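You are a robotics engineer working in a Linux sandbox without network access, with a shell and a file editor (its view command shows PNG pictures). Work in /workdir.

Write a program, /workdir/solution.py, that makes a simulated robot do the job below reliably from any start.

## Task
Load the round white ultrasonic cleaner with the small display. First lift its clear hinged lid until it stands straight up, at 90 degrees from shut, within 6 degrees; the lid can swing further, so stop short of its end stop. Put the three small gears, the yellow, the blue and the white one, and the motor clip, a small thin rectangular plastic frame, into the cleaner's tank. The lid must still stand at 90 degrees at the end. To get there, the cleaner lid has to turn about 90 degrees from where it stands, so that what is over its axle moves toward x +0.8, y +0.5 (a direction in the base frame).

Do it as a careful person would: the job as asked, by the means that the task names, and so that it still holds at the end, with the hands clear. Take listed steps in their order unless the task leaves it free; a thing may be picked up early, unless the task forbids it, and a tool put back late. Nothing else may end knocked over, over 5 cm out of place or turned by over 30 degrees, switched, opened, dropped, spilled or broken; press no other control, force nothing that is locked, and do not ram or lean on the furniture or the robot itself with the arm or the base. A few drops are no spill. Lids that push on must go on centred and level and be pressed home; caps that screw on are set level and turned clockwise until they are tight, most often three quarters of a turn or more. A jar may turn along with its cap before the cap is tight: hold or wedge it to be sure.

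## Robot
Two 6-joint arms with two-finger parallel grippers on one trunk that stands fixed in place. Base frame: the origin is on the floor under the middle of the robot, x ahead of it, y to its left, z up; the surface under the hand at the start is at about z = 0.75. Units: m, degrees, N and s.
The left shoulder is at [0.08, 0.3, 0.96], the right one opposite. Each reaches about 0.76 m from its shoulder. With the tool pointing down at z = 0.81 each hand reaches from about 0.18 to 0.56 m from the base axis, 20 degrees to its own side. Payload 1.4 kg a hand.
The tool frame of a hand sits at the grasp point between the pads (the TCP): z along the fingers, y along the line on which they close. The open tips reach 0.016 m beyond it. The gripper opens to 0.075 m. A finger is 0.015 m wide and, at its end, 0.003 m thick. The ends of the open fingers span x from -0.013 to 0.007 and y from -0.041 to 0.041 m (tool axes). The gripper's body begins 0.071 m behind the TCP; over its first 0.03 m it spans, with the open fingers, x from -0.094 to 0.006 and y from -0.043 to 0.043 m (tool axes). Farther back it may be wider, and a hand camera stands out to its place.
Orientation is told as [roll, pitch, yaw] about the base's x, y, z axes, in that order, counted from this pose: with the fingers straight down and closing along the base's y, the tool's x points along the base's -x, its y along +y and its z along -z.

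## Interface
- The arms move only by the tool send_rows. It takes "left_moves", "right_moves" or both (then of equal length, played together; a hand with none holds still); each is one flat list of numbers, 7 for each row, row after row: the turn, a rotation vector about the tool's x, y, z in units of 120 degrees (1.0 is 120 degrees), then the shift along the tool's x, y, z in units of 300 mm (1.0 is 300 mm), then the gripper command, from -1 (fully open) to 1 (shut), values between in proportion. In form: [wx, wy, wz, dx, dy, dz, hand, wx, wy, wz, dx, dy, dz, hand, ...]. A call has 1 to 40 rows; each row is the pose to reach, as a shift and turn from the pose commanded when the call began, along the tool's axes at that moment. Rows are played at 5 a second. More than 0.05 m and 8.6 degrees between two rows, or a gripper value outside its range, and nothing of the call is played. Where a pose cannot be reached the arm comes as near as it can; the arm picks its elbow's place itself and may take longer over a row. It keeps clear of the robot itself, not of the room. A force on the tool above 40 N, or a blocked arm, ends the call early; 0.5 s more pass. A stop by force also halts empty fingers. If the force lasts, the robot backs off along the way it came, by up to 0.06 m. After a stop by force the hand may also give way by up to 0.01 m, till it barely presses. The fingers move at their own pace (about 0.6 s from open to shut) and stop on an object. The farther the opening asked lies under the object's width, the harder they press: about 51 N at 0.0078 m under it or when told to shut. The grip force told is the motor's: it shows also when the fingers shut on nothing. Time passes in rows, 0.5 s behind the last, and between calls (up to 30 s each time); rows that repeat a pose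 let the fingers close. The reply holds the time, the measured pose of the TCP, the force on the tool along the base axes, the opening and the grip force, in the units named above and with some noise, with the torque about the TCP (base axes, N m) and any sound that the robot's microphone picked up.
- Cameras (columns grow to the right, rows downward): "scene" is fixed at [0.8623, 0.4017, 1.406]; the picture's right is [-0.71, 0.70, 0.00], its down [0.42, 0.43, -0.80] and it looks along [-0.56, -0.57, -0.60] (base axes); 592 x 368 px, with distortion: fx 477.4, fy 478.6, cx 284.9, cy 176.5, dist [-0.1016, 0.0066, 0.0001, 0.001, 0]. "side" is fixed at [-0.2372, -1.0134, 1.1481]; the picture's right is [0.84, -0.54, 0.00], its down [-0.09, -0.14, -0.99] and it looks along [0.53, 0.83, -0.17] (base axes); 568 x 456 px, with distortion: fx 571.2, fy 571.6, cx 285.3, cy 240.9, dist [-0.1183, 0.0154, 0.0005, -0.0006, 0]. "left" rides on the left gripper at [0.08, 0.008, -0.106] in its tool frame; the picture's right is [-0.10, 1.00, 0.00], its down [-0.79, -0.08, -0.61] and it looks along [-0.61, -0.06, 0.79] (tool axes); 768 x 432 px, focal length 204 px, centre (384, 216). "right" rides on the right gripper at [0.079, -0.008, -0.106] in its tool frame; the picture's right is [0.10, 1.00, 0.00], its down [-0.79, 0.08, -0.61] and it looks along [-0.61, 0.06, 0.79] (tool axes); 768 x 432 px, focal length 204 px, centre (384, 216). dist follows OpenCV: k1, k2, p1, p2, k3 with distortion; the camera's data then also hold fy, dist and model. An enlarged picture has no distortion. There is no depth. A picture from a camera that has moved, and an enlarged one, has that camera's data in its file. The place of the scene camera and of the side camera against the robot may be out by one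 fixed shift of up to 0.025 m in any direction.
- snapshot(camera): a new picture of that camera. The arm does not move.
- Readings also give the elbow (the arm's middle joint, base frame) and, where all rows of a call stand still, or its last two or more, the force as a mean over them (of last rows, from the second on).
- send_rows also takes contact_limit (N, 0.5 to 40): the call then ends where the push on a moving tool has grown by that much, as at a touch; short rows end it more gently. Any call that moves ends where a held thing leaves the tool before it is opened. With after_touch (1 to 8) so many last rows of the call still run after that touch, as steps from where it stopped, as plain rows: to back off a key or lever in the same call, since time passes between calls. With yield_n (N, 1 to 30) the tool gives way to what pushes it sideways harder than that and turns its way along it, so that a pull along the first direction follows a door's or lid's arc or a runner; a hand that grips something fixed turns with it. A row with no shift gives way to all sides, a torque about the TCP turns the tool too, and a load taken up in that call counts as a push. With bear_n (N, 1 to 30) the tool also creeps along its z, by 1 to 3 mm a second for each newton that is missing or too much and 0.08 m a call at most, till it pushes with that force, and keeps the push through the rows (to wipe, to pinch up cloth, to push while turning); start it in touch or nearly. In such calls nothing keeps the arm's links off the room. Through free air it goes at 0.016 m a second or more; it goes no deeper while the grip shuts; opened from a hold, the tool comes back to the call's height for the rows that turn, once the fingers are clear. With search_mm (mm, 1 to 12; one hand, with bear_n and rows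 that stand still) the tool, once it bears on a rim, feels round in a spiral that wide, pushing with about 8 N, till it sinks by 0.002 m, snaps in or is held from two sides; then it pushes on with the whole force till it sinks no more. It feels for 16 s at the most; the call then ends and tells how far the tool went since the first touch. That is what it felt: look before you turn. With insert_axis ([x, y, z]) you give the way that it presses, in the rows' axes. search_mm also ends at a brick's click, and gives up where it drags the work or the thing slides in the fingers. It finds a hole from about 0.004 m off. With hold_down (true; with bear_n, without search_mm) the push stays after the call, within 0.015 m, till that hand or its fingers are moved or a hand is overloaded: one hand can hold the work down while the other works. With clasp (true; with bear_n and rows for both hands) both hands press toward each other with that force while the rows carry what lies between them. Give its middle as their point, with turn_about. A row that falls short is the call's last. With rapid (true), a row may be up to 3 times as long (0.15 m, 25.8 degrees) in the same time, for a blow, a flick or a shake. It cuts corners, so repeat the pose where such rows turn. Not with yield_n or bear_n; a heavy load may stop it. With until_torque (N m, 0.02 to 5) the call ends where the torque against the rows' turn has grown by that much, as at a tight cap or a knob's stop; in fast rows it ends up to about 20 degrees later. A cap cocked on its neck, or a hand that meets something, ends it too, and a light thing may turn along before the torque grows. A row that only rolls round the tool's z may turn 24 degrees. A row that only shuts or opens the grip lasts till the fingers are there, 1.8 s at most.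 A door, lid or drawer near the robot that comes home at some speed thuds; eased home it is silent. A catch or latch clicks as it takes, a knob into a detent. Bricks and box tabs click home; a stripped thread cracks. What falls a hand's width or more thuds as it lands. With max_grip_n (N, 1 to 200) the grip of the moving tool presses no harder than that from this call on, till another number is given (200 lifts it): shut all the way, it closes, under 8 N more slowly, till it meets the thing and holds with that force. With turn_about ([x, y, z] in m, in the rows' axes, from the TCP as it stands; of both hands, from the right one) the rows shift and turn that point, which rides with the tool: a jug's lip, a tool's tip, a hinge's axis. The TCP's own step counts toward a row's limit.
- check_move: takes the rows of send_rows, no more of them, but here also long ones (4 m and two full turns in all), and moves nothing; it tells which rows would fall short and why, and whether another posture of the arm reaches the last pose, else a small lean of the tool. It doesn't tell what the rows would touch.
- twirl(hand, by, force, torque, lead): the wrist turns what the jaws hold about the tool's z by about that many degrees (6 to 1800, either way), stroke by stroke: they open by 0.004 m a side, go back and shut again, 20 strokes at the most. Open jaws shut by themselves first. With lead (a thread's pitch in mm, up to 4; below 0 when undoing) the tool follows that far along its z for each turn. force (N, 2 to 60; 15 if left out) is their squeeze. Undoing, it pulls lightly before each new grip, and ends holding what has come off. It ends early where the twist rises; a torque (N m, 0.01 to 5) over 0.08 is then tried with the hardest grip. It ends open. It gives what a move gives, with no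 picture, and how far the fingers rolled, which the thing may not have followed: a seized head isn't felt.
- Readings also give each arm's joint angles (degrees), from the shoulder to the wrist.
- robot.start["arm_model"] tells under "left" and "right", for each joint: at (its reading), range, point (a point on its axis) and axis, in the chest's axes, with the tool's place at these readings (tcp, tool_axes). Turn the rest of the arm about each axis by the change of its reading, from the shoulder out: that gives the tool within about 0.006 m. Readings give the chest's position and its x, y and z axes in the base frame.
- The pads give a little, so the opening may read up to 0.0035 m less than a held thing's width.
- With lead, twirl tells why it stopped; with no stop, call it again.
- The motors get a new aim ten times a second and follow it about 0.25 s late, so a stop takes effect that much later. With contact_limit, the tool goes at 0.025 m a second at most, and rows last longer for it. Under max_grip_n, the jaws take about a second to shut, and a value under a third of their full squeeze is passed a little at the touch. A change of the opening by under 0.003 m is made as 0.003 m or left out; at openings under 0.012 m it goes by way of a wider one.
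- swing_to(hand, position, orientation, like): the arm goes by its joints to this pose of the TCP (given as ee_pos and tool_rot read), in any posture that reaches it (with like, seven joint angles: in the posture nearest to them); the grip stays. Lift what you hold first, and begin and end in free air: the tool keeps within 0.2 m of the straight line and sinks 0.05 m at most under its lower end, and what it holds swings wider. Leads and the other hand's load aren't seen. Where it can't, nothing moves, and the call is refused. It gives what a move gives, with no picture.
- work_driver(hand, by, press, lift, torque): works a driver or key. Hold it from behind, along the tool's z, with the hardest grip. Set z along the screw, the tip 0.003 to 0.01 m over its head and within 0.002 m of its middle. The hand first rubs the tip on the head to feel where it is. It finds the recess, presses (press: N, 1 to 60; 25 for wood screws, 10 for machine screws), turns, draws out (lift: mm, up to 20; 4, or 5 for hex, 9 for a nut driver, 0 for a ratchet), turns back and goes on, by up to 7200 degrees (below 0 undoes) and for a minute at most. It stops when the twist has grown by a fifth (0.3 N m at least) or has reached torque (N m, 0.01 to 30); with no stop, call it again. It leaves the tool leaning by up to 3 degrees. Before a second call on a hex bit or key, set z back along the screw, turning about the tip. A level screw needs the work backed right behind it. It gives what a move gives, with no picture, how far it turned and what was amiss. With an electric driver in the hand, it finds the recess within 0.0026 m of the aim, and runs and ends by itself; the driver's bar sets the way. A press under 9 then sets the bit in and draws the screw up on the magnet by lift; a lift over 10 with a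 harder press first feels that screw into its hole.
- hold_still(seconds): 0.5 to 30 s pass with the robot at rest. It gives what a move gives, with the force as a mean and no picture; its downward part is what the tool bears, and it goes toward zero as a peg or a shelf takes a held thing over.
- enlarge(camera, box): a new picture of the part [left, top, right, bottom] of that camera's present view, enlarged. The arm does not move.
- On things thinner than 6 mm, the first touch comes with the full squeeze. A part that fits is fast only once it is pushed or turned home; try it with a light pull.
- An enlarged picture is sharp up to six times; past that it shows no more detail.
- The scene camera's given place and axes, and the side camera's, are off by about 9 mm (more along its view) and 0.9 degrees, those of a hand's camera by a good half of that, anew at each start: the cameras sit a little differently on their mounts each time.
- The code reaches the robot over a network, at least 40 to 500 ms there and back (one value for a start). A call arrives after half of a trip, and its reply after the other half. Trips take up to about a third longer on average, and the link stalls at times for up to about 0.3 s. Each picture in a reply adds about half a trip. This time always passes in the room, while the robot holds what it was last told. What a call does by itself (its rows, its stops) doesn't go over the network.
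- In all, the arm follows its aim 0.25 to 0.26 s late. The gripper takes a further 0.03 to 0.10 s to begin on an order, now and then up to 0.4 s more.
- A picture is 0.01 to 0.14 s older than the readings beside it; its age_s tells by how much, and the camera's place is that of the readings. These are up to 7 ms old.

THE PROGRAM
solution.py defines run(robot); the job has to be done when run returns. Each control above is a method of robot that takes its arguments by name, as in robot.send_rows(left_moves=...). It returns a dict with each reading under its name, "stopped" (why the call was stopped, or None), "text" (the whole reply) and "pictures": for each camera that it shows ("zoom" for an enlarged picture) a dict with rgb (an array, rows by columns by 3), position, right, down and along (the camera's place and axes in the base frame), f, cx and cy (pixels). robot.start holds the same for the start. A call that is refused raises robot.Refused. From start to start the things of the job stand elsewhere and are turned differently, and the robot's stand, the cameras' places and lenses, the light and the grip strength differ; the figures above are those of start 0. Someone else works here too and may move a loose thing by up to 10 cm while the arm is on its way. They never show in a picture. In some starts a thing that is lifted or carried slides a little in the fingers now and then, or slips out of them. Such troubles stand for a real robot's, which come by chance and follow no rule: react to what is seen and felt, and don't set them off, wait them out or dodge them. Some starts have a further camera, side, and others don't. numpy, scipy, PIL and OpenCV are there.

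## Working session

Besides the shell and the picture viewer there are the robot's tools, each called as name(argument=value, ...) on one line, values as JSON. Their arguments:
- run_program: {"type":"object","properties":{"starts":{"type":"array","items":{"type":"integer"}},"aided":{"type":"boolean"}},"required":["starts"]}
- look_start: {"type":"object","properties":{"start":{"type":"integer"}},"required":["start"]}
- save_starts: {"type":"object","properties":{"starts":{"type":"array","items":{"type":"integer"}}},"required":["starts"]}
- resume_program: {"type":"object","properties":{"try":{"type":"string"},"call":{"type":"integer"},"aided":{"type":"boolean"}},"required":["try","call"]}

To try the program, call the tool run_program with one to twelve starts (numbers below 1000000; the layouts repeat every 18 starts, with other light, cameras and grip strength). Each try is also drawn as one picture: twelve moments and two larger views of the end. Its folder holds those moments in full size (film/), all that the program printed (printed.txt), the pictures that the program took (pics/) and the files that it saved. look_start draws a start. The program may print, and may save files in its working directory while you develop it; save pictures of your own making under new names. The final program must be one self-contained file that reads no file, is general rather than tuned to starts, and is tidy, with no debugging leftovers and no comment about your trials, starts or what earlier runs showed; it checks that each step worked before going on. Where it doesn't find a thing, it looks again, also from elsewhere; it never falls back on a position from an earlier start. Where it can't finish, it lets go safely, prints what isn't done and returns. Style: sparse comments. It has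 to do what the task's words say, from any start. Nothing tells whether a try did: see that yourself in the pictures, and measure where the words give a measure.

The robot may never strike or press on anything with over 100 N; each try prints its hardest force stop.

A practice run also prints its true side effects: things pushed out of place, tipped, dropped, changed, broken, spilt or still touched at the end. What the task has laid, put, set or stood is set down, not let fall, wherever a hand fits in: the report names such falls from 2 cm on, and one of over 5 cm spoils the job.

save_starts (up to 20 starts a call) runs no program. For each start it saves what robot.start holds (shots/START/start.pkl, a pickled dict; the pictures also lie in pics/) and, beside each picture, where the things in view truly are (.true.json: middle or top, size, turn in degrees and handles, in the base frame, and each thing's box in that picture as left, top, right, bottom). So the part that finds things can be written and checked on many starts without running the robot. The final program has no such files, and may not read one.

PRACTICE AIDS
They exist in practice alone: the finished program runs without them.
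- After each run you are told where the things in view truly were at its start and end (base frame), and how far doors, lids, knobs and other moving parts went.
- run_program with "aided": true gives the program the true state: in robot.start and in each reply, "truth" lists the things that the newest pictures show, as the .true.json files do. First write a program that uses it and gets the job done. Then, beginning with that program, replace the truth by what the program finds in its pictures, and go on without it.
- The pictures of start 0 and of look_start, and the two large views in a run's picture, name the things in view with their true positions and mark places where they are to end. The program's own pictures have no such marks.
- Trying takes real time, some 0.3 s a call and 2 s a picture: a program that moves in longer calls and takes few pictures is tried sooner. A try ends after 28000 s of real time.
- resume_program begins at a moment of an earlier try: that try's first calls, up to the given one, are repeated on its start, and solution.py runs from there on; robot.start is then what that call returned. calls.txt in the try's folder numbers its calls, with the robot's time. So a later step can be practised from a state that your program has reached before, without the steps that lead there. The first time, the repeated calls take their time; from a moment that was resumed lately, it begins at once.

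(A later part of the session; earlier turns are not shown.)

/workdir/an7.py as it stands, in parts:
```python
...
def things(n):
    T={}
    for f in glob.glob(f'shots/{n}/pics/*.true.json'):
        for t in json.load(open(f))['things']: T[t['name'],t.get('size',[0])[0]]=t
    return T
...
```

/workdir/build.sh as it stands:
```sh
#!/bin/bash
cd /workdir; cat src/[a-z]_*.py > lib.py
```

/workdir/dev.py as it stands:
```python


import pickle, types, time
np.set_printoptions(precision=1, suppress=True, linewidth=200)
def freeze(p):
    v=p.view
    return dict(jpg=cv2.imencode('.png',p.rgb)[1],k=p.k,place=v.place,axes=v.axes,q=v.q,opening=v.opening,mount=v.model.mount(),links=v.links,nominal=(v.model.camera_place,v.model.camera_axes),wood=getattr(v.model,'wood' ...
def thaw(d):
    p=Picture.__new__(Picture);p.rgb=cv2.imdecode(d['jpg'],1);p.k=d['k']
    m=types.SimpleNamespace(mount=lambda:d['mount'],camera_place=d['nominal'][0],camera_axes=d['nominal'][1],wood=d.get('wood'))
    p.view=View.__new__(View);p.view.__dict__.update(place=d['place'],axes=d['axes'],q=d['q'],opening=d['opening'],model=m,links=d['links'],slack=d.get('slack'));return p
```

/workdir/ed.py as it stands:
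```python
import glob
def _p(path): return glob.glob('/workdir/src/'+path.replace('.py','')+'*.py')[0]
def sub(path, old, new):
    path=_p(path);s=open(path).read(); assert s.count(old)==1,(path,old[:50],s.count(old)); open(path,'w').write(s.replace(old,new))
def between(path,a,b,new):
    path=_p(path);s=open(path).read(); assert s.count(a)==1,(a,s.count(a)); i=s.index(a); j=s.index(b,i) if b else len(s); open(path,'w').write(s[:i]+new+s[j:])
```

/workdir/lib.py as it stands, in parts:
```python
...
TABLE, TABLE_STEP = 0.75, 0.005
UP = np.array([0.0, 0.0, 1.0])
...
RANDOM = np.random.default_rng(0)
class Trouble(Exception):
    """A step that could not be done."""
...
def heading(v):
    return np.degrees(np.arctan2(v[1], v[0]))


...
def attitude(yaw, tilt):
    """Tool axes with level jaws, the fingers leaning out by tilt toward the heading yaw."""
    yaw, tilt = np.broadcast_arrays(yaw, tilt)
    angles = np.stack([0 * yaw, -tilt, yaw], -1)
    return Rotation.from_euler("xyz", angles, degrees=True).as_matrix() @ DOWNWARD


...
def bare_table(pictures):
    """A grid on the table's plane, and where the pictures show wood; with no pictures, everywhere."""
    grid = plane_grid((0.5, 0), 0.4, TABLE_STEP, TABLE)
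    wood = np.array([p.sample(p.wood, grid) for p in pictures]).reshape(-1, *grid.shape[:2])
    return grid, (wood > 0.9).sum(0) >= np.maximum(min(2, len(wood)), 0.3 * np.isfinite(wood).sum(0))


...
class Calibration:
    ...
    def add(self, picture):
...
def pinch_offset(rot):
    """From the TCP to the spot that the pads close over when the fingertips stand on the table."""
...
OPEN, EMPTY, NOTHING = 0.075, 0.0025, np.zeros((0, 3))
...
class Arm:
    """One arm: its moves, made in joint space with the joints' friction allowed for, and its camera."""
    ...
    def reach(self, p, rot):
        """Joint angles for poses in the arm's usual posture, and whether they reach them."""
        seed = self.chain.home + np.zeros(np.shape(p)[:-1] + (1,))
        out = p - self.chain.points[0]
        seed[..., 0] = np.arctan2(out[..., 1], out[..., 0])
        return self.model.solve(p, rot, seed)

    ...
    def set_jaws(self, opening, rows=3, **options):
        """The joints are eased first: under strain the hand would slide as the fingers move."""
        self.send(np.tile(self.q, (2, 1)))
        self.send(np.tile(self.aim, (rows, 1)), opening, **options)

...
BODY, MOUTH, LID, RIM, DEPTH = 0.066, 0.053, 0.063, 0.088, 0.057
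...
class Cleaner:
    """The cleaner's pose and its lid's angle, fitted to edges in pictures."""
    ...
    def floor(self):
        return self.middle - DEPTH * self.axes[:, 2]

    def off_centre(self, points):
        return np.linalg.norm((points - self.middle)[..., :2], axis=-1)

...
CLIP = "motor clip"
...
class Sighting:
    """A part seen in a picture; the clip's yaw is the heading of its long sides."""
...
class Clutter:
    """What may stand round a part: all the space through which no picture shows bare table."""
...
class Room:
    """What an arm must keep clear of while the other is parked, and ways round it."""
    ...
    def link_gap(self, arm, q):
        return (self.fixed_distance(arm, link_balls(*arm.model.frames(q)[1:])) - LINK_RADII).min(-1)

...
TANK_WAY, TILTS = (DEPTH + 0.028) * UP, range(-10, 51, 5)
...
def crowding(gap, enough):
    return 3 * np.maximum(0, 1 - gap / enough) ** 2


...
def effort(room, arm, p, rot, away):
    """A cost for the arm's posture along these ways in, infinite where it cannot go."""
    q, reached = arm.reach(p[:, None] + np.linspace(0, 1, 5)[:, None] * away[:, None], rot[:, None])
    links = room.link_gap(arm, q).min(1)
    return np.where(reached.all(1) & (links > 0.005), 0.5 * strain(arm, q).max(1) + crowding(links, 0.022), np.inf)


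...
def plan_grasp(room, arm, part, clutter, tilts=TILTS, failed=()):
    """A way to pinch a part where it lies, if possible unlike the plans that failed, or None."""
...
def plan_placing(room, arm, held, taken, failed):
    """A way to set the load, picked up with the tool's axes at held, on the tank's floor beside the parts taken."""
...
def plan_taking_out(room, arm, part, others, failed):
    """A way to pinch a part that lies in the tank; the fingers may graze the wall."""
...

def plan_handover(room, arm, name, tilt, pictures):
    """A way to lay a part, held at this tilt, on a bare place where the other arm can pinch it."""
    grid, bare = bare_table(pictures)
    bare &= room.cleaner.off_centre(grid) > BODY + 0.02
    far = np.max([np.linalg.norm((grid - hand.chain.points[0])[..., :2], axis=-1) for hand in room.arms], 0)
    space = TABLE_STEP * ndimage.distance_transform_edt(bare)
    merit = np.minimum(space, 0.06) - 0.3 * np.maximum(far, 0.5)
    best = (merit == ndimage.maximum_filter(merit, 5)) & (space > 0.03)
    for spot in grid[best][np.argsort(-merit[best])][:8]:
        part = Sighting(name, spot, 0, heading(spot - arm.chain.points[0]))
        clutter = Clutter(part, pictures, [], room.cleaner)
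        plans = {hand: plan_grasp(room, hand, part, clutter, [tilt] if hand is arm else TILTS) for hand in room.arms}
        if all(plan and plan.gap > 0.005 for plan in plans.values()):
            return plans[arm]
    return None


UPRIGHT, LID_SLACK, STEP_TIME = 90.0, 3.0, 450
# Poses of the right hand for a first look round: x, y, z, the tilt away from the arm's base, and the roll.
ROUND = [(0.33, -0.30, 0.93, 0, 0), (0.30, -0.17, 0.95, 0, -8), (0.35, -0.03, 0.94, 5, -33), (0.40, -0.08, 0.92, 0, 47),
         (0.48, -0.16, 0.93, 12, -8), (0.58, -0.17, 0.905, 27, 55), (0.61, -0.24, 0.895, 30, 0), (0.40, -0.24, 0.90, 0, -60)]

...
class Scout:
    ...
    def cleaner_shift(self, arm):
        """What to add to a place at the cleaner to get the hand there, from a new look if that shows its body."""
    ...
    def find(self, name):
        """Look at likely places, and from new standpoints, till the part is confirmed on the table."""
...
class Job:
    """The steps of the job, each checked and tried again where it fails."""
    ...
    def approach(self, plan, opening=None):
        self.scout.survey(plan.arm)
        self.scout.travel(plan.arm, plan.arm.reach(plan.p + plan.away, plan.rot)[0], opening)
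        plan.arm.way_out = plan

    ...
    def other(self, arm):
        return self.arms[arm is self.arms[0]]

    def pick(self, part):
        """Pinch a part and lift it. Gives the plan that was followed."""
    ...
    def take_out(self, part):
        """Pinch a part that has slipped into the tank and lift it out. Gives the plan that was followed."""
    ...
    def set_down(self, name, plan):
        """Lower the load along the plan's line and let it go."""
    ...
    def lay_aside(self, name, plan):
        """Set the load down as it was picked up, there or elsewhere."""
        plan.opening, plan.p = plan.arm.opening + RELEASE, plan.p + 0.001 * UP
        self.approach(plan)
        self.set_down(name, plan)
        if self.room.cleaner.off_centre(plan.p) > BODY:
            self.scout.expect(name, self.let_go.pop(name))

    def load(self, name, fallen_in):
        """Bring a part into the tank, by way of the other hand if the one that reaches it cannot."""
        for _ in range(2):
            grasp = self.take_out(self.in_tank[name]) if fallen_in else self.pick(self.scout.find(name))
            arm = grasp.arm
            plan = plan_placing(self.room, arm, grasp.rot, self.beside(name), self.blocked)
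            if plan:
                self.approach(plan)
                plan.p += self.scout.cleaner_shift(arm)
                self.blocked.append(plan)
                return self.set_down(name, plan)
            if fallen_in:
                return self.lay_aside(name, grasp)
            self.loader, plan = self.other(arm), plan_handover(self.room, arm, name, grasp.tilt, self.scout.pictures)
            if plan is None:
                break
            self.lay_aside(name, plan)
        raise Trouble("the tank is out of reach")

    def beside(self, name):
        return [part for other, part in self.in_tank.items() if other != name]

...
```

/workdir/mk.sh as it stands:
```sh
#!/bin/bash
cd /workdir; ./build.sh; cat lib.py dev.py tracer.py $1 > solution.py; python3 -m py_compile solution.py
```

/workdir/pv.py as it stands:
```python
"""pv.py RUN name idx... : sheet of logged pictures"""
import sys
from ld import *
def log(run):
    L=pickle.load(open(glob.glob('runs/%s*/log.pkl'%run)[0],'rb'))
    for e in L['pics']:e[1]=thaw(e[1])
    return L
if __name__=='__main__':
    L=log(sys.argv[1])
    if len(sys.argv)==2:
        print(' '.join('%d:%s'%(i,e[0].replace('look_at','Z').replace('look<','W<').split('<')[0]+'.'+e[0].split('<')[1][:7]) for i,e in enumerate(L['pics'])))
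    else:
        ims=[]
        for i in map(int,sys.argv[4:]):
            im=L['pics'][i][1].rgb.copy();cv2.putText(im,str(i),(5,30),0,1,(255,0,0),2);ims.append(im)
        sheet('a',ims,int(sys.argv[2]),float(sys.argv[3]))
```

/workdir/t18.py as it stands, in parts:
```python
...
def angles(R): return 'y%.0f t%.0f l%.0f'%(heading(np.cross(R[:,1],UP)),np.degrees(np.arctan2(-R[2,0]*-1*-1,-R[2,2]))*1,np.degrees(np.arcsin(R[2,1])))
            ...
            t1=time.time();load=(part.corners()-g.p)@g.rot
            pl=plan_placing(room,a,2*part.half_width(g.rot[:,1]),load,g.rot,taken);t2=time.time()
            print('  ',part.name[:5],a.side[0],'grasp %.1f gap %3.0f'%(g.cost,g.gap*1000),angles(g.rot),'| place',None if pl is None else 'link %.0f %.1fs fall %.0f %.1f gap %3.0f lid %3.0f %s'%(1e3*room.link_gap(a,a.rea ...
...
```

```bash
cd /workdir; sed -i 's/pl=plan_placing(room,a,2\*part.half_width(g.rot\[:,1\]),load,g.rot,taken)/a.opening,a.load=2*part.half_width(g.rot[:,1]),load;pl=plan_placing(room,a,g.rot,taken,[])/' t18.py
cat >> t18.py <<'E'
    for part in taken:
        part.place=part.place*[1,1,0]+c.floor[2]*UP+np.r_[RANDOM.normal(0,.006,2),0];part.yaw=RANDOM.uniform(0,180);t=time.time()
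        ps=[plan_taking_out(room,a,part,[o for o in taken if o is not part],[]) for a in arms]
        print('     out',part.name[:5],'r%.0f'%(1e3*c.off_centre(part.place)),[None if p is None else 'cost %.1f gap %.0f link %.0f %s'%(p.cost,p.gap*1e3,1e3*room.link_gap(p.arm,p.arm.reach(p.p+np.linspace(0,1,9)[:,None]*p.away,p.rot)[0]).min(),angles(p.rot)) for p in ps],'%.1fs'%(time.time()-t))
print('mb',__import__('resource').getrusage(0).ru_maxrss//1024)
E
(python3 t18.py 0 1 2 3 4 5 6 7 8 > /tmp/a.txt 2>&1 &  python3 t18.py 9 10 11 12 13 14 15 16 17 > /tmp/b.txt 2>&1; wait); cat /tmp/a.txt /tmp/b.txt | grep -v "^     out" | cut -c1-120; cat /tmp/a.txt /tmp/b.txt | grep "^     out" | cut -c6-130
```

```text
0    yello r grasp 0.1 gap  95 y14 t10 l0 | place link 16 3.5s fall 10 2.0 gap   8 lid  29 y-49 t16 l20
   blue  r grasp 0.1 gap 120 y11 t10 l0 | place link 16 4.1s fall 11 2.4 gap   8 lid  21 y-37 t31 l12
   white r grasp 0.3 gap 150 y8 t20 l0 | place link 18 3.9s fall 8 2.2 gap   6 lid  23 y104 t43 l-13
   motor r grasp 0.4 gap  32 y-47 t10 l-0 | place link 19 4.0s fall 11 3.6 gap   6 lid  18 y106 t28 l-17
1    yello r grasp 0.3 gap 135 y17 t20 l0 | place link 18 3.5s fall 9 1.6 gap   8 lid  27 y-21 t22 l17
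   blue  r grasp 0.1 gap  74 y23 t10 l-0 | place link 16 3.7s fall 9 2.1 gap   7 lid  20 y132 t10 l-21
   white r grasp 0.1 gap 169 y10 t10 l0 | place link 17 4.3s fall 9 2.3 gap   7 lid  23 y-29 t18 l22
   motor r grasp 0.1 gap 154 y27 t10 l0 | place link 18 4.1s fall 12 3.5 gap   6 lid  24 y134 t23 l-19
2    yello r grasp 0.2 gap  18 y24 t15 l-0 | place link 18 3.8s fall 8 0.9 gap  11 lid  26 y82 t21 l-13
   blue  r grasp 0.1 gap 193 y5 t10 l0 | place link 27 4.3s fall 7 1.5 gap   7 lid  27 y84 t11 l-18
   white r grasp 0.1 gap  42 y24 t10 l-0 | place link 21 3.8s fall 10 1.7 gap   9 lid  24 y75 t33 l-9
   motor r grasp 0.4 gap  51 y107 t10 l0 | place link 18 3.6s fall 11 3.1 gap   7 lid  21 y88 t28 l-14
3    yello r grasp 0.1 gap  73 y19 t10 l-0 | place link 16 4.0s fall 10 1.9 gap   9 lid  26 y-46 t17 l19
   blue  r grasp 0.1 gap  52 y22 t10 l0 | place link 15 4.6s fall 10 2.2 gap   8 lid  22 y-38 t28 l13
   white r grasp 0.2 gap 210 y3 t15 l-0 | place link 19 3.0s fall 9 2.4 gap   7 lid  20 y-39 t30 l20
   motor r grasp 0.4 gap   8 y64 t-0 l0 | place link 16 4.2s fall 13 4.6 gap   5 lid  22 y-54 t21 l20
4    yello r grasp 0.1 gap  54 y22 t10 l0 | place link 21 4.0s fall 9 1.8 gap   7 lid  23 y126 t17 l-20
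   blue  r grasp 0.1 gap 130 y12 t10 l0 | place link 20 4.3s fall 11 2.2 gap   7 lid  25 y-27 t16 l22
   white r grasp 0.5 gap 156 y11 t25 l0 | place link 20 5.2s fall 8 2.2 gap   6 lid  23 y-23 t13 l21
   motor r grasp 0.3 gap   9 y19 t15 l0 | place link 42 3.7s fall 12 4.6 gap   4 lid  12 y54 t38 l-11
5    yello r grasp 0.1 gap  69 y19 t10 l0 | place link 29 4.9s fall 6 1.0 gap  10 lid  21 y29 t34 l3
   blue  r grasp 0.1 gap 178 y6 t10 l0 | place link 37 5.2s fall 8 1.3 gap   9 lid  20 y29 t28 l14
   white r grasp 0.1 gap 130 y12 t10 l0 | place link 21 3.8s fall 6 1.8 gap   8 lid  24 y22 t37 l0
   motor r grasp 0.3 gap 102 y88 t10 l0 | place link 23 5.1s fall 8 2.6 gap   7 lid  18 y28 t31 l0
6    yello r grasp 0.1 gap  30 y20 t10 l0 | place link 20 5.2s fall 7 0.9 gap  11 lid  23 y75 t22 l-12
   blue  r grasp 0.1 gap 173 y5 t10 l0 | place link 21 3.4s fall 7 1.4 gap  10 lid  20 y75 t13 l-12
   white r grasp 0.1 gap  94 y14 t10 l0 | place link 23 3.4s fall 8 1.8 gap   7 lid  32 y78 t30 l-11
   motor r grasp 0.3 gap  43 y100 t10 l0 | place link 21 5.2s fall 10 2.4 gap   8 lid  21 y81 t15 l-10
7    yello r grasp 0.1 gap 119 y16 t10 l-0 | place link 15 3.9s fall 9 1.9 gap   7 lid  27 y121 t18 l-19
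   blue  r grasp 0.3 gap  87 y21 t20 l-0 | place link 20 3.7s fall 10 2.1 gap   7 lid  20 y-30 t21 l19
   white r grasp 0.7 gap 191 y10 t35 l0 | place link 23 4.0s fall 9 2.4 gap   5 lid  18 y-24 t49 l9
   motor r grasp 0.1 gap  23 y41 t10 l0 | place link 21 3.5s fall 12 3.7 gap   5 lid  23 y118 t25 l-19
8    yello r grasp 0.1 gap  51 y18 t10 l0 | place link 21 3.7s fall 9 1.7 gap   8 lid  26 y-15 t21 l18
   blue  r grasp 0.1 gap 111 y8 t10 l-0 | place link 19 3.7s fall 10 2.0 gap   6 lid  23 y140 t11 l-22
   white r grasp 0.1 gap 197 y-0 t10 l-0 | place link 16 4.0s fall 9 1.9 gap   8 lid  25 y-21 t13 l20
   motor r grasp 0.1 gap  94 y-0 t10 l0 | place link 16 3.6s fall 11 3.3 gap   6 lid  23 y-21 t19 l18
mb 232
9    yello r grasp 0.2 gap  61 y17 t15 l0 | place link 20 3.5s fall 9 1.6 gap   7 lid  26 y-25 t16 l20
   blue  r grasp 0.1 gap  45 y19 t10 l0 | place link 15 3.6s fall 9 1.8 gap   8 lid  22 y130 t17 l-18
   white r grasp 0.1 gap 102 y11 t10 l0 | place link 18 3.7s fall 9 2.4 gap   8 lid  21 y-22 t26 l19
   motor r grasp 0.3 gap  17 y72 t10 l0 | place link 13 4.0s fall 11 3.7 gap   7 lid  18 y-25 t24 l17
10    yello r grasp 0.1 gap  64 y21 t10 l-0 | place link 20 4.1s fall 9 1.4 gap   9 lid  24 y86 t21 l-15
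   blue  r grasp 0.1 gap  97 y13 t10 l0 | place link 22 3.9s fall 9 1.9 gap   9 lid  22 y88 t19 l-20
   white r grasp 0.8 gap 149 y11 t40 l0 | place link 19 3.5s fall 10 1.9 gap   7 lid  18 y79 t41 l-4
   motor r grasp 0.3 gap  54 y107 t10 l0 | place link 16 3.4s fall 8 3.2 gap   4 lid  24 y92 t14 l-13
11    yello r grasp 0.3 gap  87 y24 t20 l0 | place link 19 4.7s fall 8 1.8 gap   7 lid  23 y-17 t37 l16
   blue  r grasp 0.1 gap 119 y19 t10 l0 | place link 25 4.5s fall 11 2.3 gap   7 lid  34 y-26 t18 l21
   white r grasp 0.1 gap 180 y11 t10 l-0 | place link 21 3.5s fall 9 2.7 gap   6 lid  21 y-11 t26 l15
   motor r grasp 0.2 gap  81 y63 t10 l-0 | place link 23 3.8s fall 9 4.9 gap   3 lid   7 y54 t29 l-6
12    yello r grasp 0.3 gap 144 y4 t20 l0 | place link 19 3.9s fall 8 1.2 gap   9 lid  24 y-14 t15 l17
   blue  r grasp 0.1 gap  18 y18 t10 l-0 | place link 21 4.0s fall 8 1.6 gap   8 lid  27 y-10 t24 l14
   white r grasp 1.1 gap 126 y7 t50 l0 | place link 19 4.3s fall 11 2.3 gap   7 lid  24 y-8 t38 l9
   motor r grasp 0.2 gap  58 y-9 t10 l0 | place link 16 3.5s fall 10 3.0 gap   6 lid  21 y-15 t15 l12
13    yello r grasp 0.2 gap  81 y22 t15 l-0 | place link 14 4.7s fall 9 1.9 gap   8 lid  22 y127 t25 l-15
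   blue  r grasp 0.1 gap  43 y30 t10 l0 | place link 20 4.7s fall 10 2.4 gap   7 lid  18 y-11 t32 l12
   white r grasp 0.2 gap 179 y9 t15 l0 | place link 19 3.6s fall 9 2.1 gap   8 lid  25 y-27 t27 l21
   motor r grasp 0.2 gap  68 y63 t10 l0 | place link 15 4.1s fall 11 3.8 gap   5 lid  21 y130 t28 l-16
14    yello r grasp 0.5 gap  10 y111 t-0 l0 | place link 32 4.7s fall 6 0.7 gap  10 lid  22 y87 t10 l0
   blue  r grasp 0.9 gap  24 y37 t45 l0 | place link 33 3.9s fall 5 0.6 gap  11 lid  22 y89 t29 l2
   white r grasp 0.3 gap  10 y27 t20 l0 | place link 20 3.4s fall 6 0.8 gap   9 lid  23 y84 t18 l-8
   motor l grasp 3.4 gap  14 y-11 t50 l0 | place None
15    yello r grasp 0.1 gap 108 y14 t10 l0 | place link 16 4.5s fall 9 1.9 gap   8 lid  23 y123 t23 l-16
   blue  r grasp 0.1 gap  92 y4 t10 l-0 | place link 17 3.6s fall 10 2.1 gap   8 lid  21 y-26 t14 l21
   white r grasp 0.1 gap 116 y17 t10 l0 | place link 19 3.3s fall 9 2.1 gap   7 lid  25 y-26 t33 l19
   motor r grasp 0.7 gap   8 y-5 t-10 l0 | place link 14 4.7s fall 13 5.5 gap   4 lid  27 y-40 t14 l17
16    yello r grasp 0.1 gap 107 y10 t10 l-0 | place link 19 4.0s fall 9 1.7 gap   8 lid  21 y135 t20 l-17
   blue  r grasp 0.1 gap  27 y23 t10 l0 | place link 19 3.9s fall 8 1.6 gap   7 lid  28 y-21 t14 l20
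   white r grasp 0.9 gap 132 y9 t45 l-0 | place link 33 4.6s fall 7 2.2 gap   4 lid  20 y5 t47 l13
   motor r grasp 0.4 gap 103 y-78 t10 l0 | place link 20 3.4s fall 12 3.7 gap   7 lid  18 y-13 t29 l16
17    yello r grasp 0.5 gap 145 y5 t25 l0 | place link 17 3.3s fall 9 1.7 gap   9 lid  31 y-36 t17 l19
   blue  r grasp 0.3 gap  16 y22 t20 l-0 | place link 20 4.0s fall 8 1.7 gap   6 lid  27 y-28 t34 l18
   white r grasp 0.1 gap  60 y15 t10 l-0 | place link 17 4.4s fall 9 2.6 gap   8 lid  23 y120 t22 l-17
   motor r grasp 0.3 gap  40 y-44 t10 l0 | place link 16 3.8s fall 11 3.6 gap   6 lid  23 y127 t25 l-18
mb 234
out yello r15 ['cost 1.2 gap 6 link 35 y33 t40 l-0', 'cost 0.4 gap 9 link 32 y-54 t24 l7'] 6.1s
out blue  r16 ['cost 2.2 gap 7 link 15 y-32 t32 l9', 'cost 0.3 gap 10 link 27 y-60 t28 l3'] 6.7s
out white r31 ['cost 0.9 gap 8 link 22 y98 t47 l-10', 'cost 1.5 gap 6 link 35 y-67 t7 l14'] 6.5s
out motor r22 ['cost 0.9 gap 7 link 19 y-29 t26 l13', 'cost 0.4 gap 9 link 33 y-45 t12 l10'] 6.5s
out yello r23 ['cost 1.4 gap 7 link 34 y57 t43 l-4', 'cost 0.8 gap 9 link 35 y-28 t27 l12'] 5.5s
out blue  r35 ['cost 0.9 gap 7 link 21 y-9 t49 l7', 'cost 0.9 gap 7 link 31 y-11 t48 l8'] 5.3s
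out white r23 ['cost 1.9 gap 6 link 19 y-9 t39 l11', 'cost 0.7 gap 9 link 34 y-29 t25 l12'] 5.3s
out motor r24 ['cost 1.9 gap 4 link 35 y90 t40 l-0', 'cost 0.9 gap 8 link 36 y-79 t11 l4'] 5.8s
out yello r18 ['cost 1.0 gap 10 link 21 y79 t18 l-14', 'cost 0.6 gap 9 link 26 y-91 t18 l9'] 5.8s
out blue  r22 ['cost 0.9 gap 8 link 20 y75 t13 l-13', 'cost 0.4 gap 9 link 25 y-90 t34 l6'] 6.0s
out white r10 ['cost 1.0 gap 8 link 18 y93 t24 l-13', 'cost 0.3 gap 10 link 29 y-86 t16 l6'] 5.8s
out motor r17 ['cost 1.4 gap 8 link 20 y71 t19 l-6', 'cost 1.1 gap 9 link 21 y-105 t10 l1'] 8.8s
out yello r24 ['cost 1.5 gap 7 link 16 y99 t40 l-11', 'cost 0.7 gap 8 link 37 y-61 t10 l12'] 5.0s
out blue  r18 ['cost 1.7 gap 6 link 17 y-30 t31 l11', 'cost 0.3 gap 10 link 32 y-55 t31 l6'] 5.8s
out white r33 ['cost 1.4 gap 6 link 28 y32 t51 l1', 'cost 1.2 gap 6 link 29 y31 t50 l2'] 6.7s
out motor r23 ['cost 1.8 gap 7 link 12 y106 t26 l-13', 'cost 0.6 gap 9 link 30 y-56 t13 l5'] 6.4s
out yello r11 ['cost 0.7 gap 8 link 35 y54 t38 l-0', 'cost 0.3 gap 9 link 30 y-34 t20 l5'] 6.6s
out blue  r35 ['cost 1.4 gap 6 link 26 y59 t52 l8', 'cost 2.7 gap 6 link 30 y45 t49 l9'] 6.1s
out white r37 ['cost 2.5 gap 6 link 26 y107 t51 l-8', 'cost 2.5 gap 4 link 32 y-56 t2 l13'] 6.4s
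out motor r16 ['cost 2.2 gap 6 link 37 y52 t37 l-11', 'cost 0.2 gap 9 link 34 y-37 t26 l-1'] 6.1s
out yello r26 ['cost 1.4 gap 9 link 33 y32 t39 l4', 'cost 0.8 gap 9 link 40 y13 t35 l12'] 6.4s
out blue  r30 ['cost 1.7 gap 9 link 36 y38 t38 l11', 'cost 1.9 gap 9 link 36 y36 t39 l11'] 7.6s
out white r18 ['cost 1.3 gap 6 link 37 y45 t34 l-2', 'cost 0.7 gap 9 link 32 y-132 t8 l3'] 8.7s
out motor r30 ['cost 2.1 gap 8 link 20 y-1 t33 l8', 'cost 1.9 gap 8 link 30 y-2 t34 l7'] 8.9s
out yello r16 ['cost 0.7 gap 9 link 18 y74 t19 l-10', 'cost 0.4 gap 9 link 22 y-97 t15 l7'] 6.8s
out blue  r25 ['cost 0.8 gap 9 link 19 y78 t13 l-14', 'cost 0.8 gap 9 link 37 y-88 t34 l12'] 6.0s
out white r15 ['cost 1.6 gap 7 link 18 y70 t29 l-6', 'cost 0.4 gap 8 link 28 y-86 t13 l5'] 6.5s
out motor r17 ['cost 0.4 gap 9 link 21 y74 t16 l-9', 'cost 0.3 gap 9 link 20 y-104 t25 l3'] 8.8s
out yello r14 ['cost 1.0 gap 7 link 36 y41 t39 l-1', 'cost 0.3 gap 9 link 30 y-46 t22 l6'] 7.0s
out blue  r27 ['cost 1.8 gap 6 link 12 y111 t39 l-10', 'cost 0.6 gap 8 link 35 y-57 t6 l10'] 6.1s
out white r36 ['cost 2.0 gap 6 link 22 y9 t55 l2', 'cost 2.0 gap 6 link 24 y6 t54 l5'] 5.0s
out motor r27 ['cost 2.5 gap 7 link 11 y106 t28 l-13', 'cost 0.4 gap 9 link 35 y-72 t11 l11'] 6.5s
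out yello r11 ['cost 1.1 gap 7 link 17 y-8 t29 l11', 'cost 0.2 gap 9 link 31 y-28 t21 l4'] 7.6s
out blue  r25 ['cost 1.0 gap 8 link 17 y-11 t36 l12', 'cost 0.6 gap 9 link 35 y-21 t34 l9'] 6.7s
out white r36 ['cost 1.3 gap 7 link 27 y120 t51 l-9', 'cost 2.1 gap 5 link 32 y-42 t3 l14'] 7.8s
out motor r23 ['cost 1.5 gap 7 link 28 y41 t47 l10', 'cost 0.5 gap 9 link 38 y-52 t16 l9'] 6.1s
out yello r10 ['cost 1.1 gap 7 link 36 y53 t36 l3', 'cost 0.2 gap 10 link 31 y-37 t16 l4'] 7.4s
out blue  r16 ['cost 2.1 gap 7 link 18 y-9 t32 l10', 'cost 0.6 gap 8 link 26 y-35 t24 l4'] 6.6s
out white r29 ['cost 1.3 gap 7 link 32 y55 t46 l-8', 'cost 1.5 gap 8 link 34 y53 t45 l-7'] 6.5s
out motor r24 ['cost 2.0 gap 7 link 9 y134 t26 l-13', 'cost 0.4 gap 10 link 36 y-38 t14 l7'] 7.1s
out yello r25 ['cost 1.8 gap 6 link 36 y8 t43 l2', 'cost 0.9 gap 9 link 34 y-78 t15 l14'] 5.6s
out blue  r33 ['cost 2.0 gap 5 link 24 y-17 t52 l9', 'cost 2.0 gap 6 link 25 y-17 t51 l9'] 5.5s
out white r16 ['cost 1.8 gap 7 link 18 y78 t31 l-9', 'cost 0.4 gap 10 link 29 y-77 t13 l6'] 6.3s
out motor r13 ['cost 1.1 gap 7 link 17 y91 t15 l-9', 'cost 0.1 gap 9 link 23 y-87 t16 l1'] 5.2s
out yello r30 ['cost 1.3 gap 9 link 29 y-3 t45 l10', 'cost 1.1 gap 8 link 35 y-20 t37 l12'] 5.6s
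out blue  r19 ['cost 1.8 gap 6 link 36 y56 t37 l9', 'cost 0.3 gap 9 link 33 y-36 t10 l7'] 5.4s
out white r7 ['cost 1.3 gap 7 link 31 y57 t32 l-5', 'cost 0.2 gap 9 link 28 y-34 t22 l0'] 5.2s
out motor r11 ['cost 2.1 gap 8 link 21 y-7 t27 l13', 'cost 0.6 gap 9 link 38 y-25 t34 l-4'] 6.8s
out yello r27 ['cost 1.6 gap 7 link 31 y74 t46 l9', 'cost 1.5 gap 7 link 38 y-35 t11 l14'] 7.1s
out blue  r13 ['cost 0.8 gap 8 link 20 y-3 t28 l11', 'cost 0.2 gap 9 link 32 y-21 t22 l5'] 6.4s
out white r26 ['cost 1.2 gap 7 link 17 y-9 t36 l11', 'cost 0.5 gap 9 link 33 y-18 t37 l7'] 8.6s
out motor r21 ['cost 1.2 gap 6 link 29 y124 t32 l-9', 'cost 0.3 gap 9 link 36 y-52 t11 l3'] 9.1s
out yello r16 ['cost 1.5 gap 6 link 16 y118 t31 l-11', 'cost 0.2 gap 9 link 30 y-35 t10 l5'] 7.2s
out blue  r25 ['cost 1.2 gap 7 link 19 y-13 t43 l10', 'cost 0.7 gap 9 link 35 y-28 t32 l11'] 6.5s
out white r33 ['cost 1.4 gap 6 link 29 y53 t50 l-5', 'cost 1.4 gap 6 link 26 y55 t51 l-7'] 6.1s
out motor r16 ['cost 1.5 gap 8 link 34 y52 t37 l-1', 'cost 0.3 gap 9 link 34 y-44 t14 l0'] 6.3s
out yello r7 ['cost 0.1 gap 9 link 35 y72 t14 l0', None] 7.3s
out blue  r18 ['cost 0.2 gap 8 link 30 y-84 t8 l4', None] 9.2s
out white r9 ['cost 0.4 gap 8 link 26 y59 t22 l-1', 'cost 6.5 gap 3 link 14 y-83 t41 l7'] 9.0s
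out yello r16 ['cost 1.5 gap 6 link 36 y50 t39 l2', 'cost 0.4 gap 9 link 31 y-40 t15 l7'] 6.9s
out blue  r22 ['cost 2.0 gap 6 link 16 y114 t35 l-12', 'cost 0.6 gap 9 link 38 y-49 t11 l11'] 5.7s
out white r30 ['cost 1.2 gap 7 link 32 y50 t46 l-9', 'cost 1.5 gap 7 link 29 y49 t48 l-9'] 7.8s
out motor r22 ['cost 1.9 gap 8 link 12 y130 t19 l-14', 'cost 0.8 gap 11 link 40 y-44 t26 l7'] 5.4s
out yello r5 ['cost 1.3 gap 6 link 37 y62 t35 l-1', 'cost 0.2 gap 9 link 30 y-28 t18 l2'] 5.5s
out blue  r18 ['cost 1.6 gap 7 link 17 y127 t30 l-12', 'cost 0.3 gap 10 link 32 y-27 t11 l7'] 6.5s
out white r34 ['cost 1.8 gap 5 link 30 y63 t48 l-9', 'cost 2.0 gap 6 link 27 y22 t51 l9'] 5.6s
out motor r16 ['cost 1.5 gap 8 link 22 y2 t28 l11', 'cost 1.7 gap 6 link 38 y8 t32 l9'] 5.9s
out yello r16 ['cost 1.1 gap 7 link 36 y47 t40 l0', 'cost 0.4 gap 9 link 31 y-40 t19 l8'] 5.7s
out blue  r30 ['cost 1.4 gap 8 link 31 y-7 t46 l10', 'cost 1.0 gap 7 link 32 y-35 t31 l12'] 6.6s
out white r4 ['cost 1.6 gap 6 link 29 y47 t31 l2', 'cost 1.1 gap 9 link 32 y-50 t14 l-0'] 7.5s
out motor r13 ['cost 1.2 gap 6 link 18 y-14 t36 l4', 'cost 0.6 gap 8 link 37 y-18 t32 l5'] 8.8s
```

```bash
cd /workdir; grep -n "plan_\|TROUBLE" runs/017_start68/trace.txt | head -40 | cut -c1-130; cat > ex8.py <<'E'

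# practice only: some parts are let go above the tank once, to try the recovery
_sd=Job.set_down;DONE=set()
def _set_down(self,name,plan):
    if self.room.cleaner.off_centre(plan.p)<BODY and name in('blue gear',CLIP) and name not in DONE:
        DONE.add(name);arm=plan.arm
        load,arm.load=arm.load,NOTHING
        arm.set_jaws(arm.opening+0.014,4);arm.load=load;self.blocked.pop()
        raise Trouble('practice drop')
    return _sd(self,name,plan)
Job.set_down=_set_down
E
./mk.sh; (python3 mock2.py 3:1 > /tmp/a.txt 2>&1 & python3 mock2.py 14 > /tmp/b.txt 2>&1; wait); cat /tmp/a.txt /tmp/b.txt | cut -c1-400
```

```text
21:  plan_grasp right cost 1.2 gap 4 open 34 y100 t5 l0
29:  plan_placing right cost 0.6 gap 12 open 21 y88 t12 l1
34:TROUBLE practice drop _set_down<load<fetch
41:  plan_reseating right cost 5.4 gap -0 open 24 y-28 t-3 l6
42:  plan_reseating left None
49:TROUBLE arm did not follow send<follow<go
52:TROUBLE arm did not follow send<follow<go
61:  plan_reseating right cost 6.8 gap -2 open 25 y-46 t-1 l-5
62:  plan_reseating left None
76:  plan_grasp right cost 0.9 gap 10 open 32 y44 t45 l0
83:TROUBLE  row 3 (right hand): held thing left tool; commanded pose is now measu play<play<send
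92:  plan_grasp right cost 1.4 gap 15 open 32 y38 t40 l-0
102:  plan_placing right cost 0.4 gap 12 open 19 y85 t30 l2
107:TROUBLE practice drop _set_down<load<fetch
113:  plan_reseating right cost 0.7 gap 4 open 26 y-70 t12 l-2
114:  plan_reseating left None
126:TROUBLE arm did not follow send<follow<travel
132:  plan_grasp right cost 0.3 gap 14 open 33 y22 t20 l0
139:  plan_placing right cost 0.6 gap 10 open 20 y87 t8 l-1
144:TROUBLE practice drop _set_down<load<fetch
151:  plan_reseating right cost 0.6 gap 4 open 27 y77 t4 l-1
152:  plan_reseating left cost 5.2 gap -1 open 25 y-76 t46 l-3
167:TROUBLE arm did not follow send<follow<travel
169:  plan_grasp right cost 8.6 gap -1 open 61 y1 t45 l0
172:  plan_grasp right cost 8.7 gap -1 open 61 y1 t45 l0
174:  plan_grasp right cost 8.7 gap -1 open 61 y1 t45 l0
175:  plan_grasp left cost 3.9 gap 13 open 65 y-47 t50 l0
185:  plan_placing left cost 9.9 gap 2 open 40 y-79 t42 l8
190:TROUBLE practice drop _set_down<load<fetch
197:  plan_reseating right cost 0.5 gap 4 open 18 y91 t17 l-4
198:  plan_reseating left cost 5.9 gap -2 open 12 y-83 t43 l5
mock: slip yellow gear
mock: set yellow gear inside True drop 15
mock: set blue gear inside True drop 15
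mock: set white gear inside True drop 14
mock: set motor clip inside True drop 16
clock 150 cpu 46 pics 49 mb 410 ['KIN right 90.0', 'LID 90.5 true -0.0', 'arm was stopped: held thing left tool pl', 'LID 90.5 true -0.0']
3 lid 90.4
mock: set yellow gear inside True drop 10
mock: set blue gear inside True drop 13
mock: set white gear inside True drop 11
mock: set motor clip inside False drop 6
mock: set motor clip inside False drop 3
mock: set motor clip inside True drop 16
clock 231 cpu 125 pics 61 mb 444 ['KIN right 90.0', 'LID 90.0 true -0.0', 'tank is out of reach load<fetch<attempt', 'tank is out of reach load<fetch<attempt', 'LID 90.0 true -0.0']
14 lid 89.8
```

```bash
cd /workdir; grep -n "plan_\|TROUBLE" /tmp/trace.txt | tail -60 | cut -c1-130; sed -n 160,200p runs/017_start68/trace.txt | cut -c1-150; cat t34.py | head -30
```

```text
20:  plan_grasp right cost 0.5 gap 10 open 34 y111 t-0 l0
28:  plan_placing right cost 0.6 gap 11 open 22 y87 t13 l2
39:  plan_grasp right cost 1.0 gap 8 open 32 y43 t45 l0
45:  plan_placing right cost 0.6 gap 11 open 20 y87 t36 l-0
57:  plan_grasp right cost 0.3 gap 10 open 33 y27 t20 l0
64:  plan_placing right cost 0.7 gap 9 open 20 y82 t23 l-5
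75:  plan_grasp right None
76:  plan_grasp left cost 3.9 gap 13 open 65 y-47 t50 l0
87:  plan_placing left None
88:  plan_grasp right None
89:  plan_grasp left None
90:  plan_grasp right None
91:  plan_grasp left None
92:  plan_grasp right None
93:  plan_grasp left None
94:  plan_grasp right None
95:  plan_grasp left None
96:  plan_grasp right None
97:  plan_grasp left None
98:  plan_grasp right None
99:  plan_grasp left None
100:  plan_grasp right None
101:  plan_grasp left None
102:  plan_grasp right None
103:  plan_grasp left None
104:TROUBLE tank is out of reach load<fetch<attempt
113:  plan_grasp right None
114:  plan_grasp left cost 4.0 gap 13 open 65 y-47 t50 l-0
122:  plan_placing left None
123:  plan_grasp right None
124:  plan_grasp left None
125:  plan_grasp right None
126:  plan_grasp left None
127:  plan_grasp right None
128:  plan_grasp left None
129:  plan_grasp right None
130:  plan_grasp left None
131:  plan_grasp right None
132:  plan_grasp left None
133:  plan_grasp right None
134:  plan_grasp left None
135:  plan_grasp right None
136:  plan_grasp left None
137:  plan_grasp right None
138:  plan_grasp left None
139:TROUBLE tank is out of reach load<fetch<attempt
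148:  plan_grasp right None
149:  plan_grasp left cost 3.9 gap 12 open 65 y-47 t50 l0
157:  plan_placing left cost 10.8 gap 2 open 36 y-79 t46 l4
   go reseat<fetch<attempt miss [-0.3 -0.1 -0.8] F [0.2, -0.8, 1.5] w15.6 t499
   jaws 26.5 -> 26.6 0.0 N
   go withdraw<reseat<fetch miss [ 0.  -1.1  3.5] F [0.2, 0.1, -2.0] w26.6 t504
  locate#67 white gear 0.70 [ 491.7 -152.8] off [ -4.2 -24. ] links 7 el 81 z781
  tank#67 let go [ -5.  -24.5   0. ] new [ -3.4 -24.1]
  LAG 9 [ 0.1  3.  -5.   2.4  0.6  0. ] q [ 23.4  64.2  30.7  50.6 104.4  96.1] clock: 516.6 | left_ee_pos: [0.3963, 0.3004, 0.8874] | left_tool_rot: 
  LAG 8 [ 0.1  3.  -4.9  2.4  0.6  0. ] q [ 23.4  64.3  30.7  50.6 104.4  96.1] clock: 518.8 | left_ee_pos: [0.3963, 0.3004, 0.8874] | left_tool_rot: 
TROUBLE arm did not follow send<follow<travel
  locate#69 motor clip 2.03 [647.3 -20.1] off [0. 0.] links 7 el 70 z750
  plan_grasp right cost 8.6 gap -1 open 61 y1 t45 l0
   via 1
  locate#71 motor clip 1.63 [646.3 -19.6] off [-1.   0.5] links 7 el 49 z750
  plan_grasp right cost 8.7 gap -1 open 61 y1 t45 l0
  locate#73 motor clip 1.41 [647.8 -20.1] off [0.5 0. ] links 7 el 57 z750
  plan_grasp right cost 8.7 gap -1 open 61 y1 t45 l0
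  plan_grasp left cost 3.9 gap 13 open 65 y-47 t50 l0
   via 1
   via 1
  locate#75 motor clip 1.41 [647.8 -19.6] off [0.5 0.5] links 7 el 35 z750
   drift [0.4 0.5 0.2] links 7
   go close_in<pick<load miss [-4.8  0.8 -6.4] F [-9.3, 5.1, 2.3] w65.0 t568
   go close_in<pick<load miss [3.2 0.2 8.2] F [8.5, -4.7, -2.1] w65.0 t570
   go close_in<pick<load miss [-2.3 -1.4 -6.6] F [-7.4, 3.0, 2.6] w65.0 t572
   jaws 0.0 -> 35.0 11.3 N
   go withdraw<pick<load miss [-0.2  1.3  4. ] F [6.2, -3.5, -0.2] w35.0 t579
  plan_placing left cost 9.9 gap 2 open 40 y-79 t42 l8
   via 1
   shift cleaner_shif [-0.5  0.7  0.5]
   drift [-0.8  0.6 -0.5] links 7
   jaws 49.0 -> 48.6 0.1 N
TROUBLE practice drop _set_down<load<fetch
   jaws 0.0 -> 0.0 40.0 N
   jaws 40.0 -> 39.9 0.0 N
   go withdraw<recover<attempt miss [-3.3 -1.7 -1.9] F [-6.0, 5.4, -0.9] w39.9 t599
   via 1
  locate#78 motor clip 1.19 [ 517.4 -136.3] off [21.5 -7.5] links 7 el 80 z781
  tank#78 let go [ 11.3  -1.6 100.3] new [21.7 -6.8]
  plan_reseating right cost 0.5 gap 4 open 18 y91 t17 l-4
  plan_reseating left cost 5.9 gap -2 open 12 y-83 t43 l5
   via 1
   shift cleaner_shif [-0.5  0.   0.3]
import sys
from pv import *
NM={.018:'yellow gear',.015:'blue gear',.016:'white gear',.032:CLIP}
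for run in sys.argv[1:]:
    L=log(run);P=L['pics']
    for i,e in enumerate(P):
        if not e[0].startswith('look_at<find_in_tank'): continue
        pic=e[1];c=Cleaner((0,0),0);c.pose,c.angle=e[2]
        T=P[min(i+1,len(P)-1)][4];lid=T['cleaner lid',0];piv=np.array(lid['pivot']);true_mid=piv+.069*c.axes[:,0]
        out=[]
        for k,t in T.items():
            if k[1] not in NM: continue
            s=locate(pic,NM[k[1]],c.floor,0.042)
            if np.linalg.norm((np.array(t['centre'])-true_mid)[:2])<.055 and t['centre'][2]<.81:
                at=c.floor+(np.array(t['centre'])-true_mid)*[1,1,0]
                tint=np.nanmean(pic.sample(pic.tint,plane_grid(at,.004,.001,at[2]+.003)),(0,1))
                out.append('%s %.2f d%.0f %s'%(NM[k[1]][:3],s.score,np.linalg.norm((s.place-at)[:2])*1000,'(%.2f %.2f)'%tuple(tint) if k[1]!=.032 else ''))
            else: out.append('[%s %.2f]'%(NM[k[1]][:3],s.score))
        print(run[-2:],i,' '.join(sorted(out,key=lambda s:s.strip('['))))
```

look_start(start=14)

```text
clock: 0.0
left_ee_pos: [0.399, 0.3023, 0.8855]
left_tool_rot: [0.3, -0.5, -0.1]
left_ft_force: [0.3, 0.2, -1.0]
left_wrist_torque: [-0.04, -0.02, -0.01]
left_grip_width: 0.075
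left_grip_force: 0.1
left_joint angles: [-0.2, 26.6, 0.0, 93.2, 59.6, 90.3, -0.4]
left_elbow: [0.198, 0.301, 1.196]
right_ee_pos: [0.3987, -0.3, 0.8848]
right_tool_rot: [-0.5, -0.4, 0.5]
right_ft_force: [-0.2, 0.0, 0.5]
right_wrist_torque: [0.01, -0.02, 0.03]
right_grip_width: 0.075
right_grip_force: 0.0
right_joint angles: [0.3, 26.8, 0.0, 93.2, 59.6, 90.5, -0.3]
right_elbow: [0.199, -0.2992, 1.196]
chest position: [-0.0001, 0.0, 0.9603]
chest axes: [[1.0, 0.0, 0.0], [0.0, 1.0, 0.0], [0.0, 0.0, 1.0]]
pictures: runs/018_start14/pics/000_scene.png, runs/018_start14/pics/000_right.png, runs/018_start14/pics/000_left.png, runs/018_start14/pics/000_side.png
```

View /workdir/runs/018_start14/pics/000_scene.png

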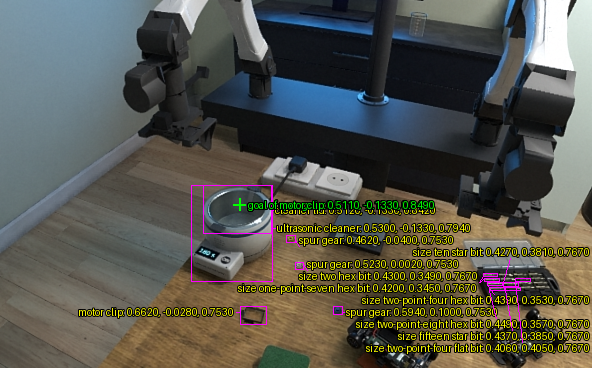

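```bash
cd /workdir; cat pv.py | head -20; python3 - <<'E'
from an7 import *
for k,t in things(14).items(): print(k,t.get('centre'),t.get('size'),t.get('yaw'))
E
```

```text
"""pv.py RUN name idx... : sheet of logged pictures"""
import sys
from ld import *
def log(run):
    L=pickle.load(open(glob.glob('runs/%s*/log.pkl'%run)[0],'rb'))
    for e in L['pics']:e[1]=thaw(e[1])
    return L
if __name__=='__main__':
    L=log(sys.argv[1])
    if len(sys.argv)==2:
        print(' '.join('%d:%s'%(i,e[0].replace('look_at','Z').replace('look<','W<').split('<')[0]+'.'+e[0].split('<')[1][:7]) for i,e in enumerate(L['pics'])))
    else:
        ims=[]
        for i in map(int,sys.argv[4:]):
            im=L['pics'][i][1].rgb.copy();cv2.putText(im,str(i),(5,30),0,1,(255,0,0),2);ims.append(im)
        sheet('a',ims,int(sys.argv[2]),float(sys.argv[3]))
('cleaner lid', 0) [0.512, -0.133, 0.842] None None
('spur gear', 0.018) [0.462, -0.04, 0.753] [0.018, 0.018, 0.007] 124.0
('ultrasonic cleaner', 0.132) [0.53, -0.133, 0.794] [0.132, 0.167, 0.088] 87.0
('spur gear', 0.015) [0.594, 0.1, 0.753] [0.015, 0.015, 0.007] -141.0
('spur gear', 0.016) [0.523, 0.002, 0.753] [0.016, 0.016, 0.007] -49.0
('motor clip', 0.032) [0.662, -0.028, 0.753] [0.032, 0.041, 0.006] 10.0
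('size one-point-seven hex bit', 0.005) [0.42, 0.345, 0.767] [0.005, 0.004, 0.028] -157.0
('size two hex bit', 0.005) [0.43, 0.349, 0.767] [0.005, 0.004, 0.028] -157.0
('size two-point-four hex bit', 0.005) [0.439, 0.353, 0.767] [0.005, 0.004, 0.028] -157.0
('size six star bit', 0.005) [0.408, 0.373, 0.767] [0.005, 0.004, 0.028] -157.0
('size two-point-eight hex bit', 0.005) [0.449, 0.357, 0.767] [0.005, 0.004, 0.028] -157.0
('size eight star bit', 0.005) [0.418, 0.377, 0.767] [0.005, 0.004, 0.028] -157.0
('size ten star bit', 0.005) [0.427, 0.381, 0.767] [0.005, 0.004, 0.028] -157.0
('size fifteen star bit', 0.005) [0.437, 0.385, 0.767] [0.005, 0.004, 0.028] -157.0
('size two flat bit', 0.005) [0.396, 0.401, 0.767] [0.005, 0.004, 0.028] -157.0
('size two-point-four flat bit', 0.005) [0.406, 0.405, 0.767] [0.005, 0.004, 0.028] -157.0
```

```bash
cd /workdir; cat > /tmp/e.py <<'E'
from ed import *
between('h_plans','def plan_handover(',None,'''def plan_handover(room, arm, name, tilt, pictures):
    """A way to lay a part, held at this tilt, on a bare place where the other arm can pinch it."""
    grid, bare = bare_table(pictures)
    space = TABLE_STEP * ndimage.distance_transform_edt(bare & (room.cleaner.off_centre(grid) > BODY + 0.02))
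    spots, space = grid[::4, ::4].reshape(-1, 3), space[::4, ::4].ravel()
    spots, cost = spots[space > 0.03], crowding(space[space > 0.03], 0.08)
    for hand in room.arms:
        rot = attitude(heading((spots - hand.chain.points[0]).T), tilt if hand is arm else 20)
        cost += effort(room, hand, spots - pinch_offset(rot), rot, 0.1 * UP + 0 * spots)
    for _ in range(8):
        if not np.isfinite(cost).any():
            break
        spot = spots[cost.argmin()]
        cost[np.linalg.norm(spots - spot, axis=1) < 0.035] = np.inf
        part = Sighting(name, spot, 0, heading(spot - arm.chain.points[0]))
        clutter = Clutter(part, pictures, [], room.cleaner)
        plans = {hand: plan_grasp(room, hand, part, clutter, [tilt] if hand is arm else TILTS) for hand in room.arms}
        if all(plan and plan.gap > 0.005 for plan in plans.values()):
            return plans[arm]
    return None
''')
between('i_job','    def load(self, name, fallen_in):','    def beside(self','''    def load(self, name, fallen_in):
        """Bring a part into the tank, by way of the other hand if the one that reaches it fits in badly."""
        for may_hand_over in (not fallen_in, False):
            grasp = self.take_out(self.in_tank[name]) if fallen_in else self.pick(self.scout.find(name))
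            arm = grasp.arm
            plan = plan_placing(self.room, arm, grasp.rot, self.beside(name), self.blocked)
            if may_hand_over and (plan is None or plan.gap < 0.003):
                if handover := plan_handover(self.room, arm, name, grasp.tilt, self.scout.pictures):
                    self.loader = self.other(arm)
                    self.lay_aside(name, handover)
                    continue
            if plan is None:
                raise Trouble("the tank is out of reach")
            self.approach(plan)
            plan.p += self.scout.cleaner_shift(arm)
            self.blocked.append(plan)
            return self.set_down(name, plan)

''')
E
python3 /tmp/e.py; ./mk.sh; cat > t36.py <<'E'
import sys,types,time
from pv import *
L=log('017_start68');P=L['pics'][:76]
s=pickle.load(open('shots/14/start.pkl','rb'));rb=types.SimpleNamespace(start=s)
arms=[Arm(rb,'right'),Arm(rb,'left')];room=Room(arms)
c=Cleaner((0,0),0);c.pose,c.angle=P[-1][2];room.cleaner=c
pics=[e[1] for e in P if not e[0].startswith('look_at')]
for tilt in(50,40,20):
    t=time.time();h=plan_handover(room,arms[1],CLIP,tilt,pics);print(tilt,None if h is None else (h.p*1000,h.gap,h.cost,h.tilt),time.time()-t)
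g,b=bare_table(pics);cv2.imwrite('v/a.png',cv2.resize(np.uint8(b[::-1,::-1]*255),None,fx=3,fy=3,interpolation=0))
E
python3 t36.py
```

```text
50 (array([475.2,  65.3, 764.1]), np.float64(0.006231012194395748), np.float64(2.2159738321327795), np.float64(50.00000000000001)) 9.336133003234863
40 (array([376.2, -16.2, 765.5]), np.float64(0.010686983412294371), np.float64(0.8), np.float64(39.99999999999999)) 4.132638216018677
20 (array([378.1, -18.1, 766.7]), np.float64(0.005029386582839219), np.float64(0.8839174410569337), np.float64(20.0)) 7.321180582046509
```

```bash
cd /workdir; ./mk.sh ex8.py; cat memlog.sh; free -m; du -sh runs; df -h /workdir | tail -1
```

```text
while true; do echo $(date +%T) $(free -m | awk '/Mem/{print $3}') $(ps -eo rss,pcpu,comm | awk '$3~/python/{printf "%d/%d ", $1/1024,$2}'); sleep 20; done
               total        used        free      shared  buff/cache   available
Mem:            3984         336        3379          13         495        3647
Swap:              0           0           0
2.9G	runs
/dev/vda        252G  5.4G   76G   7% /
```

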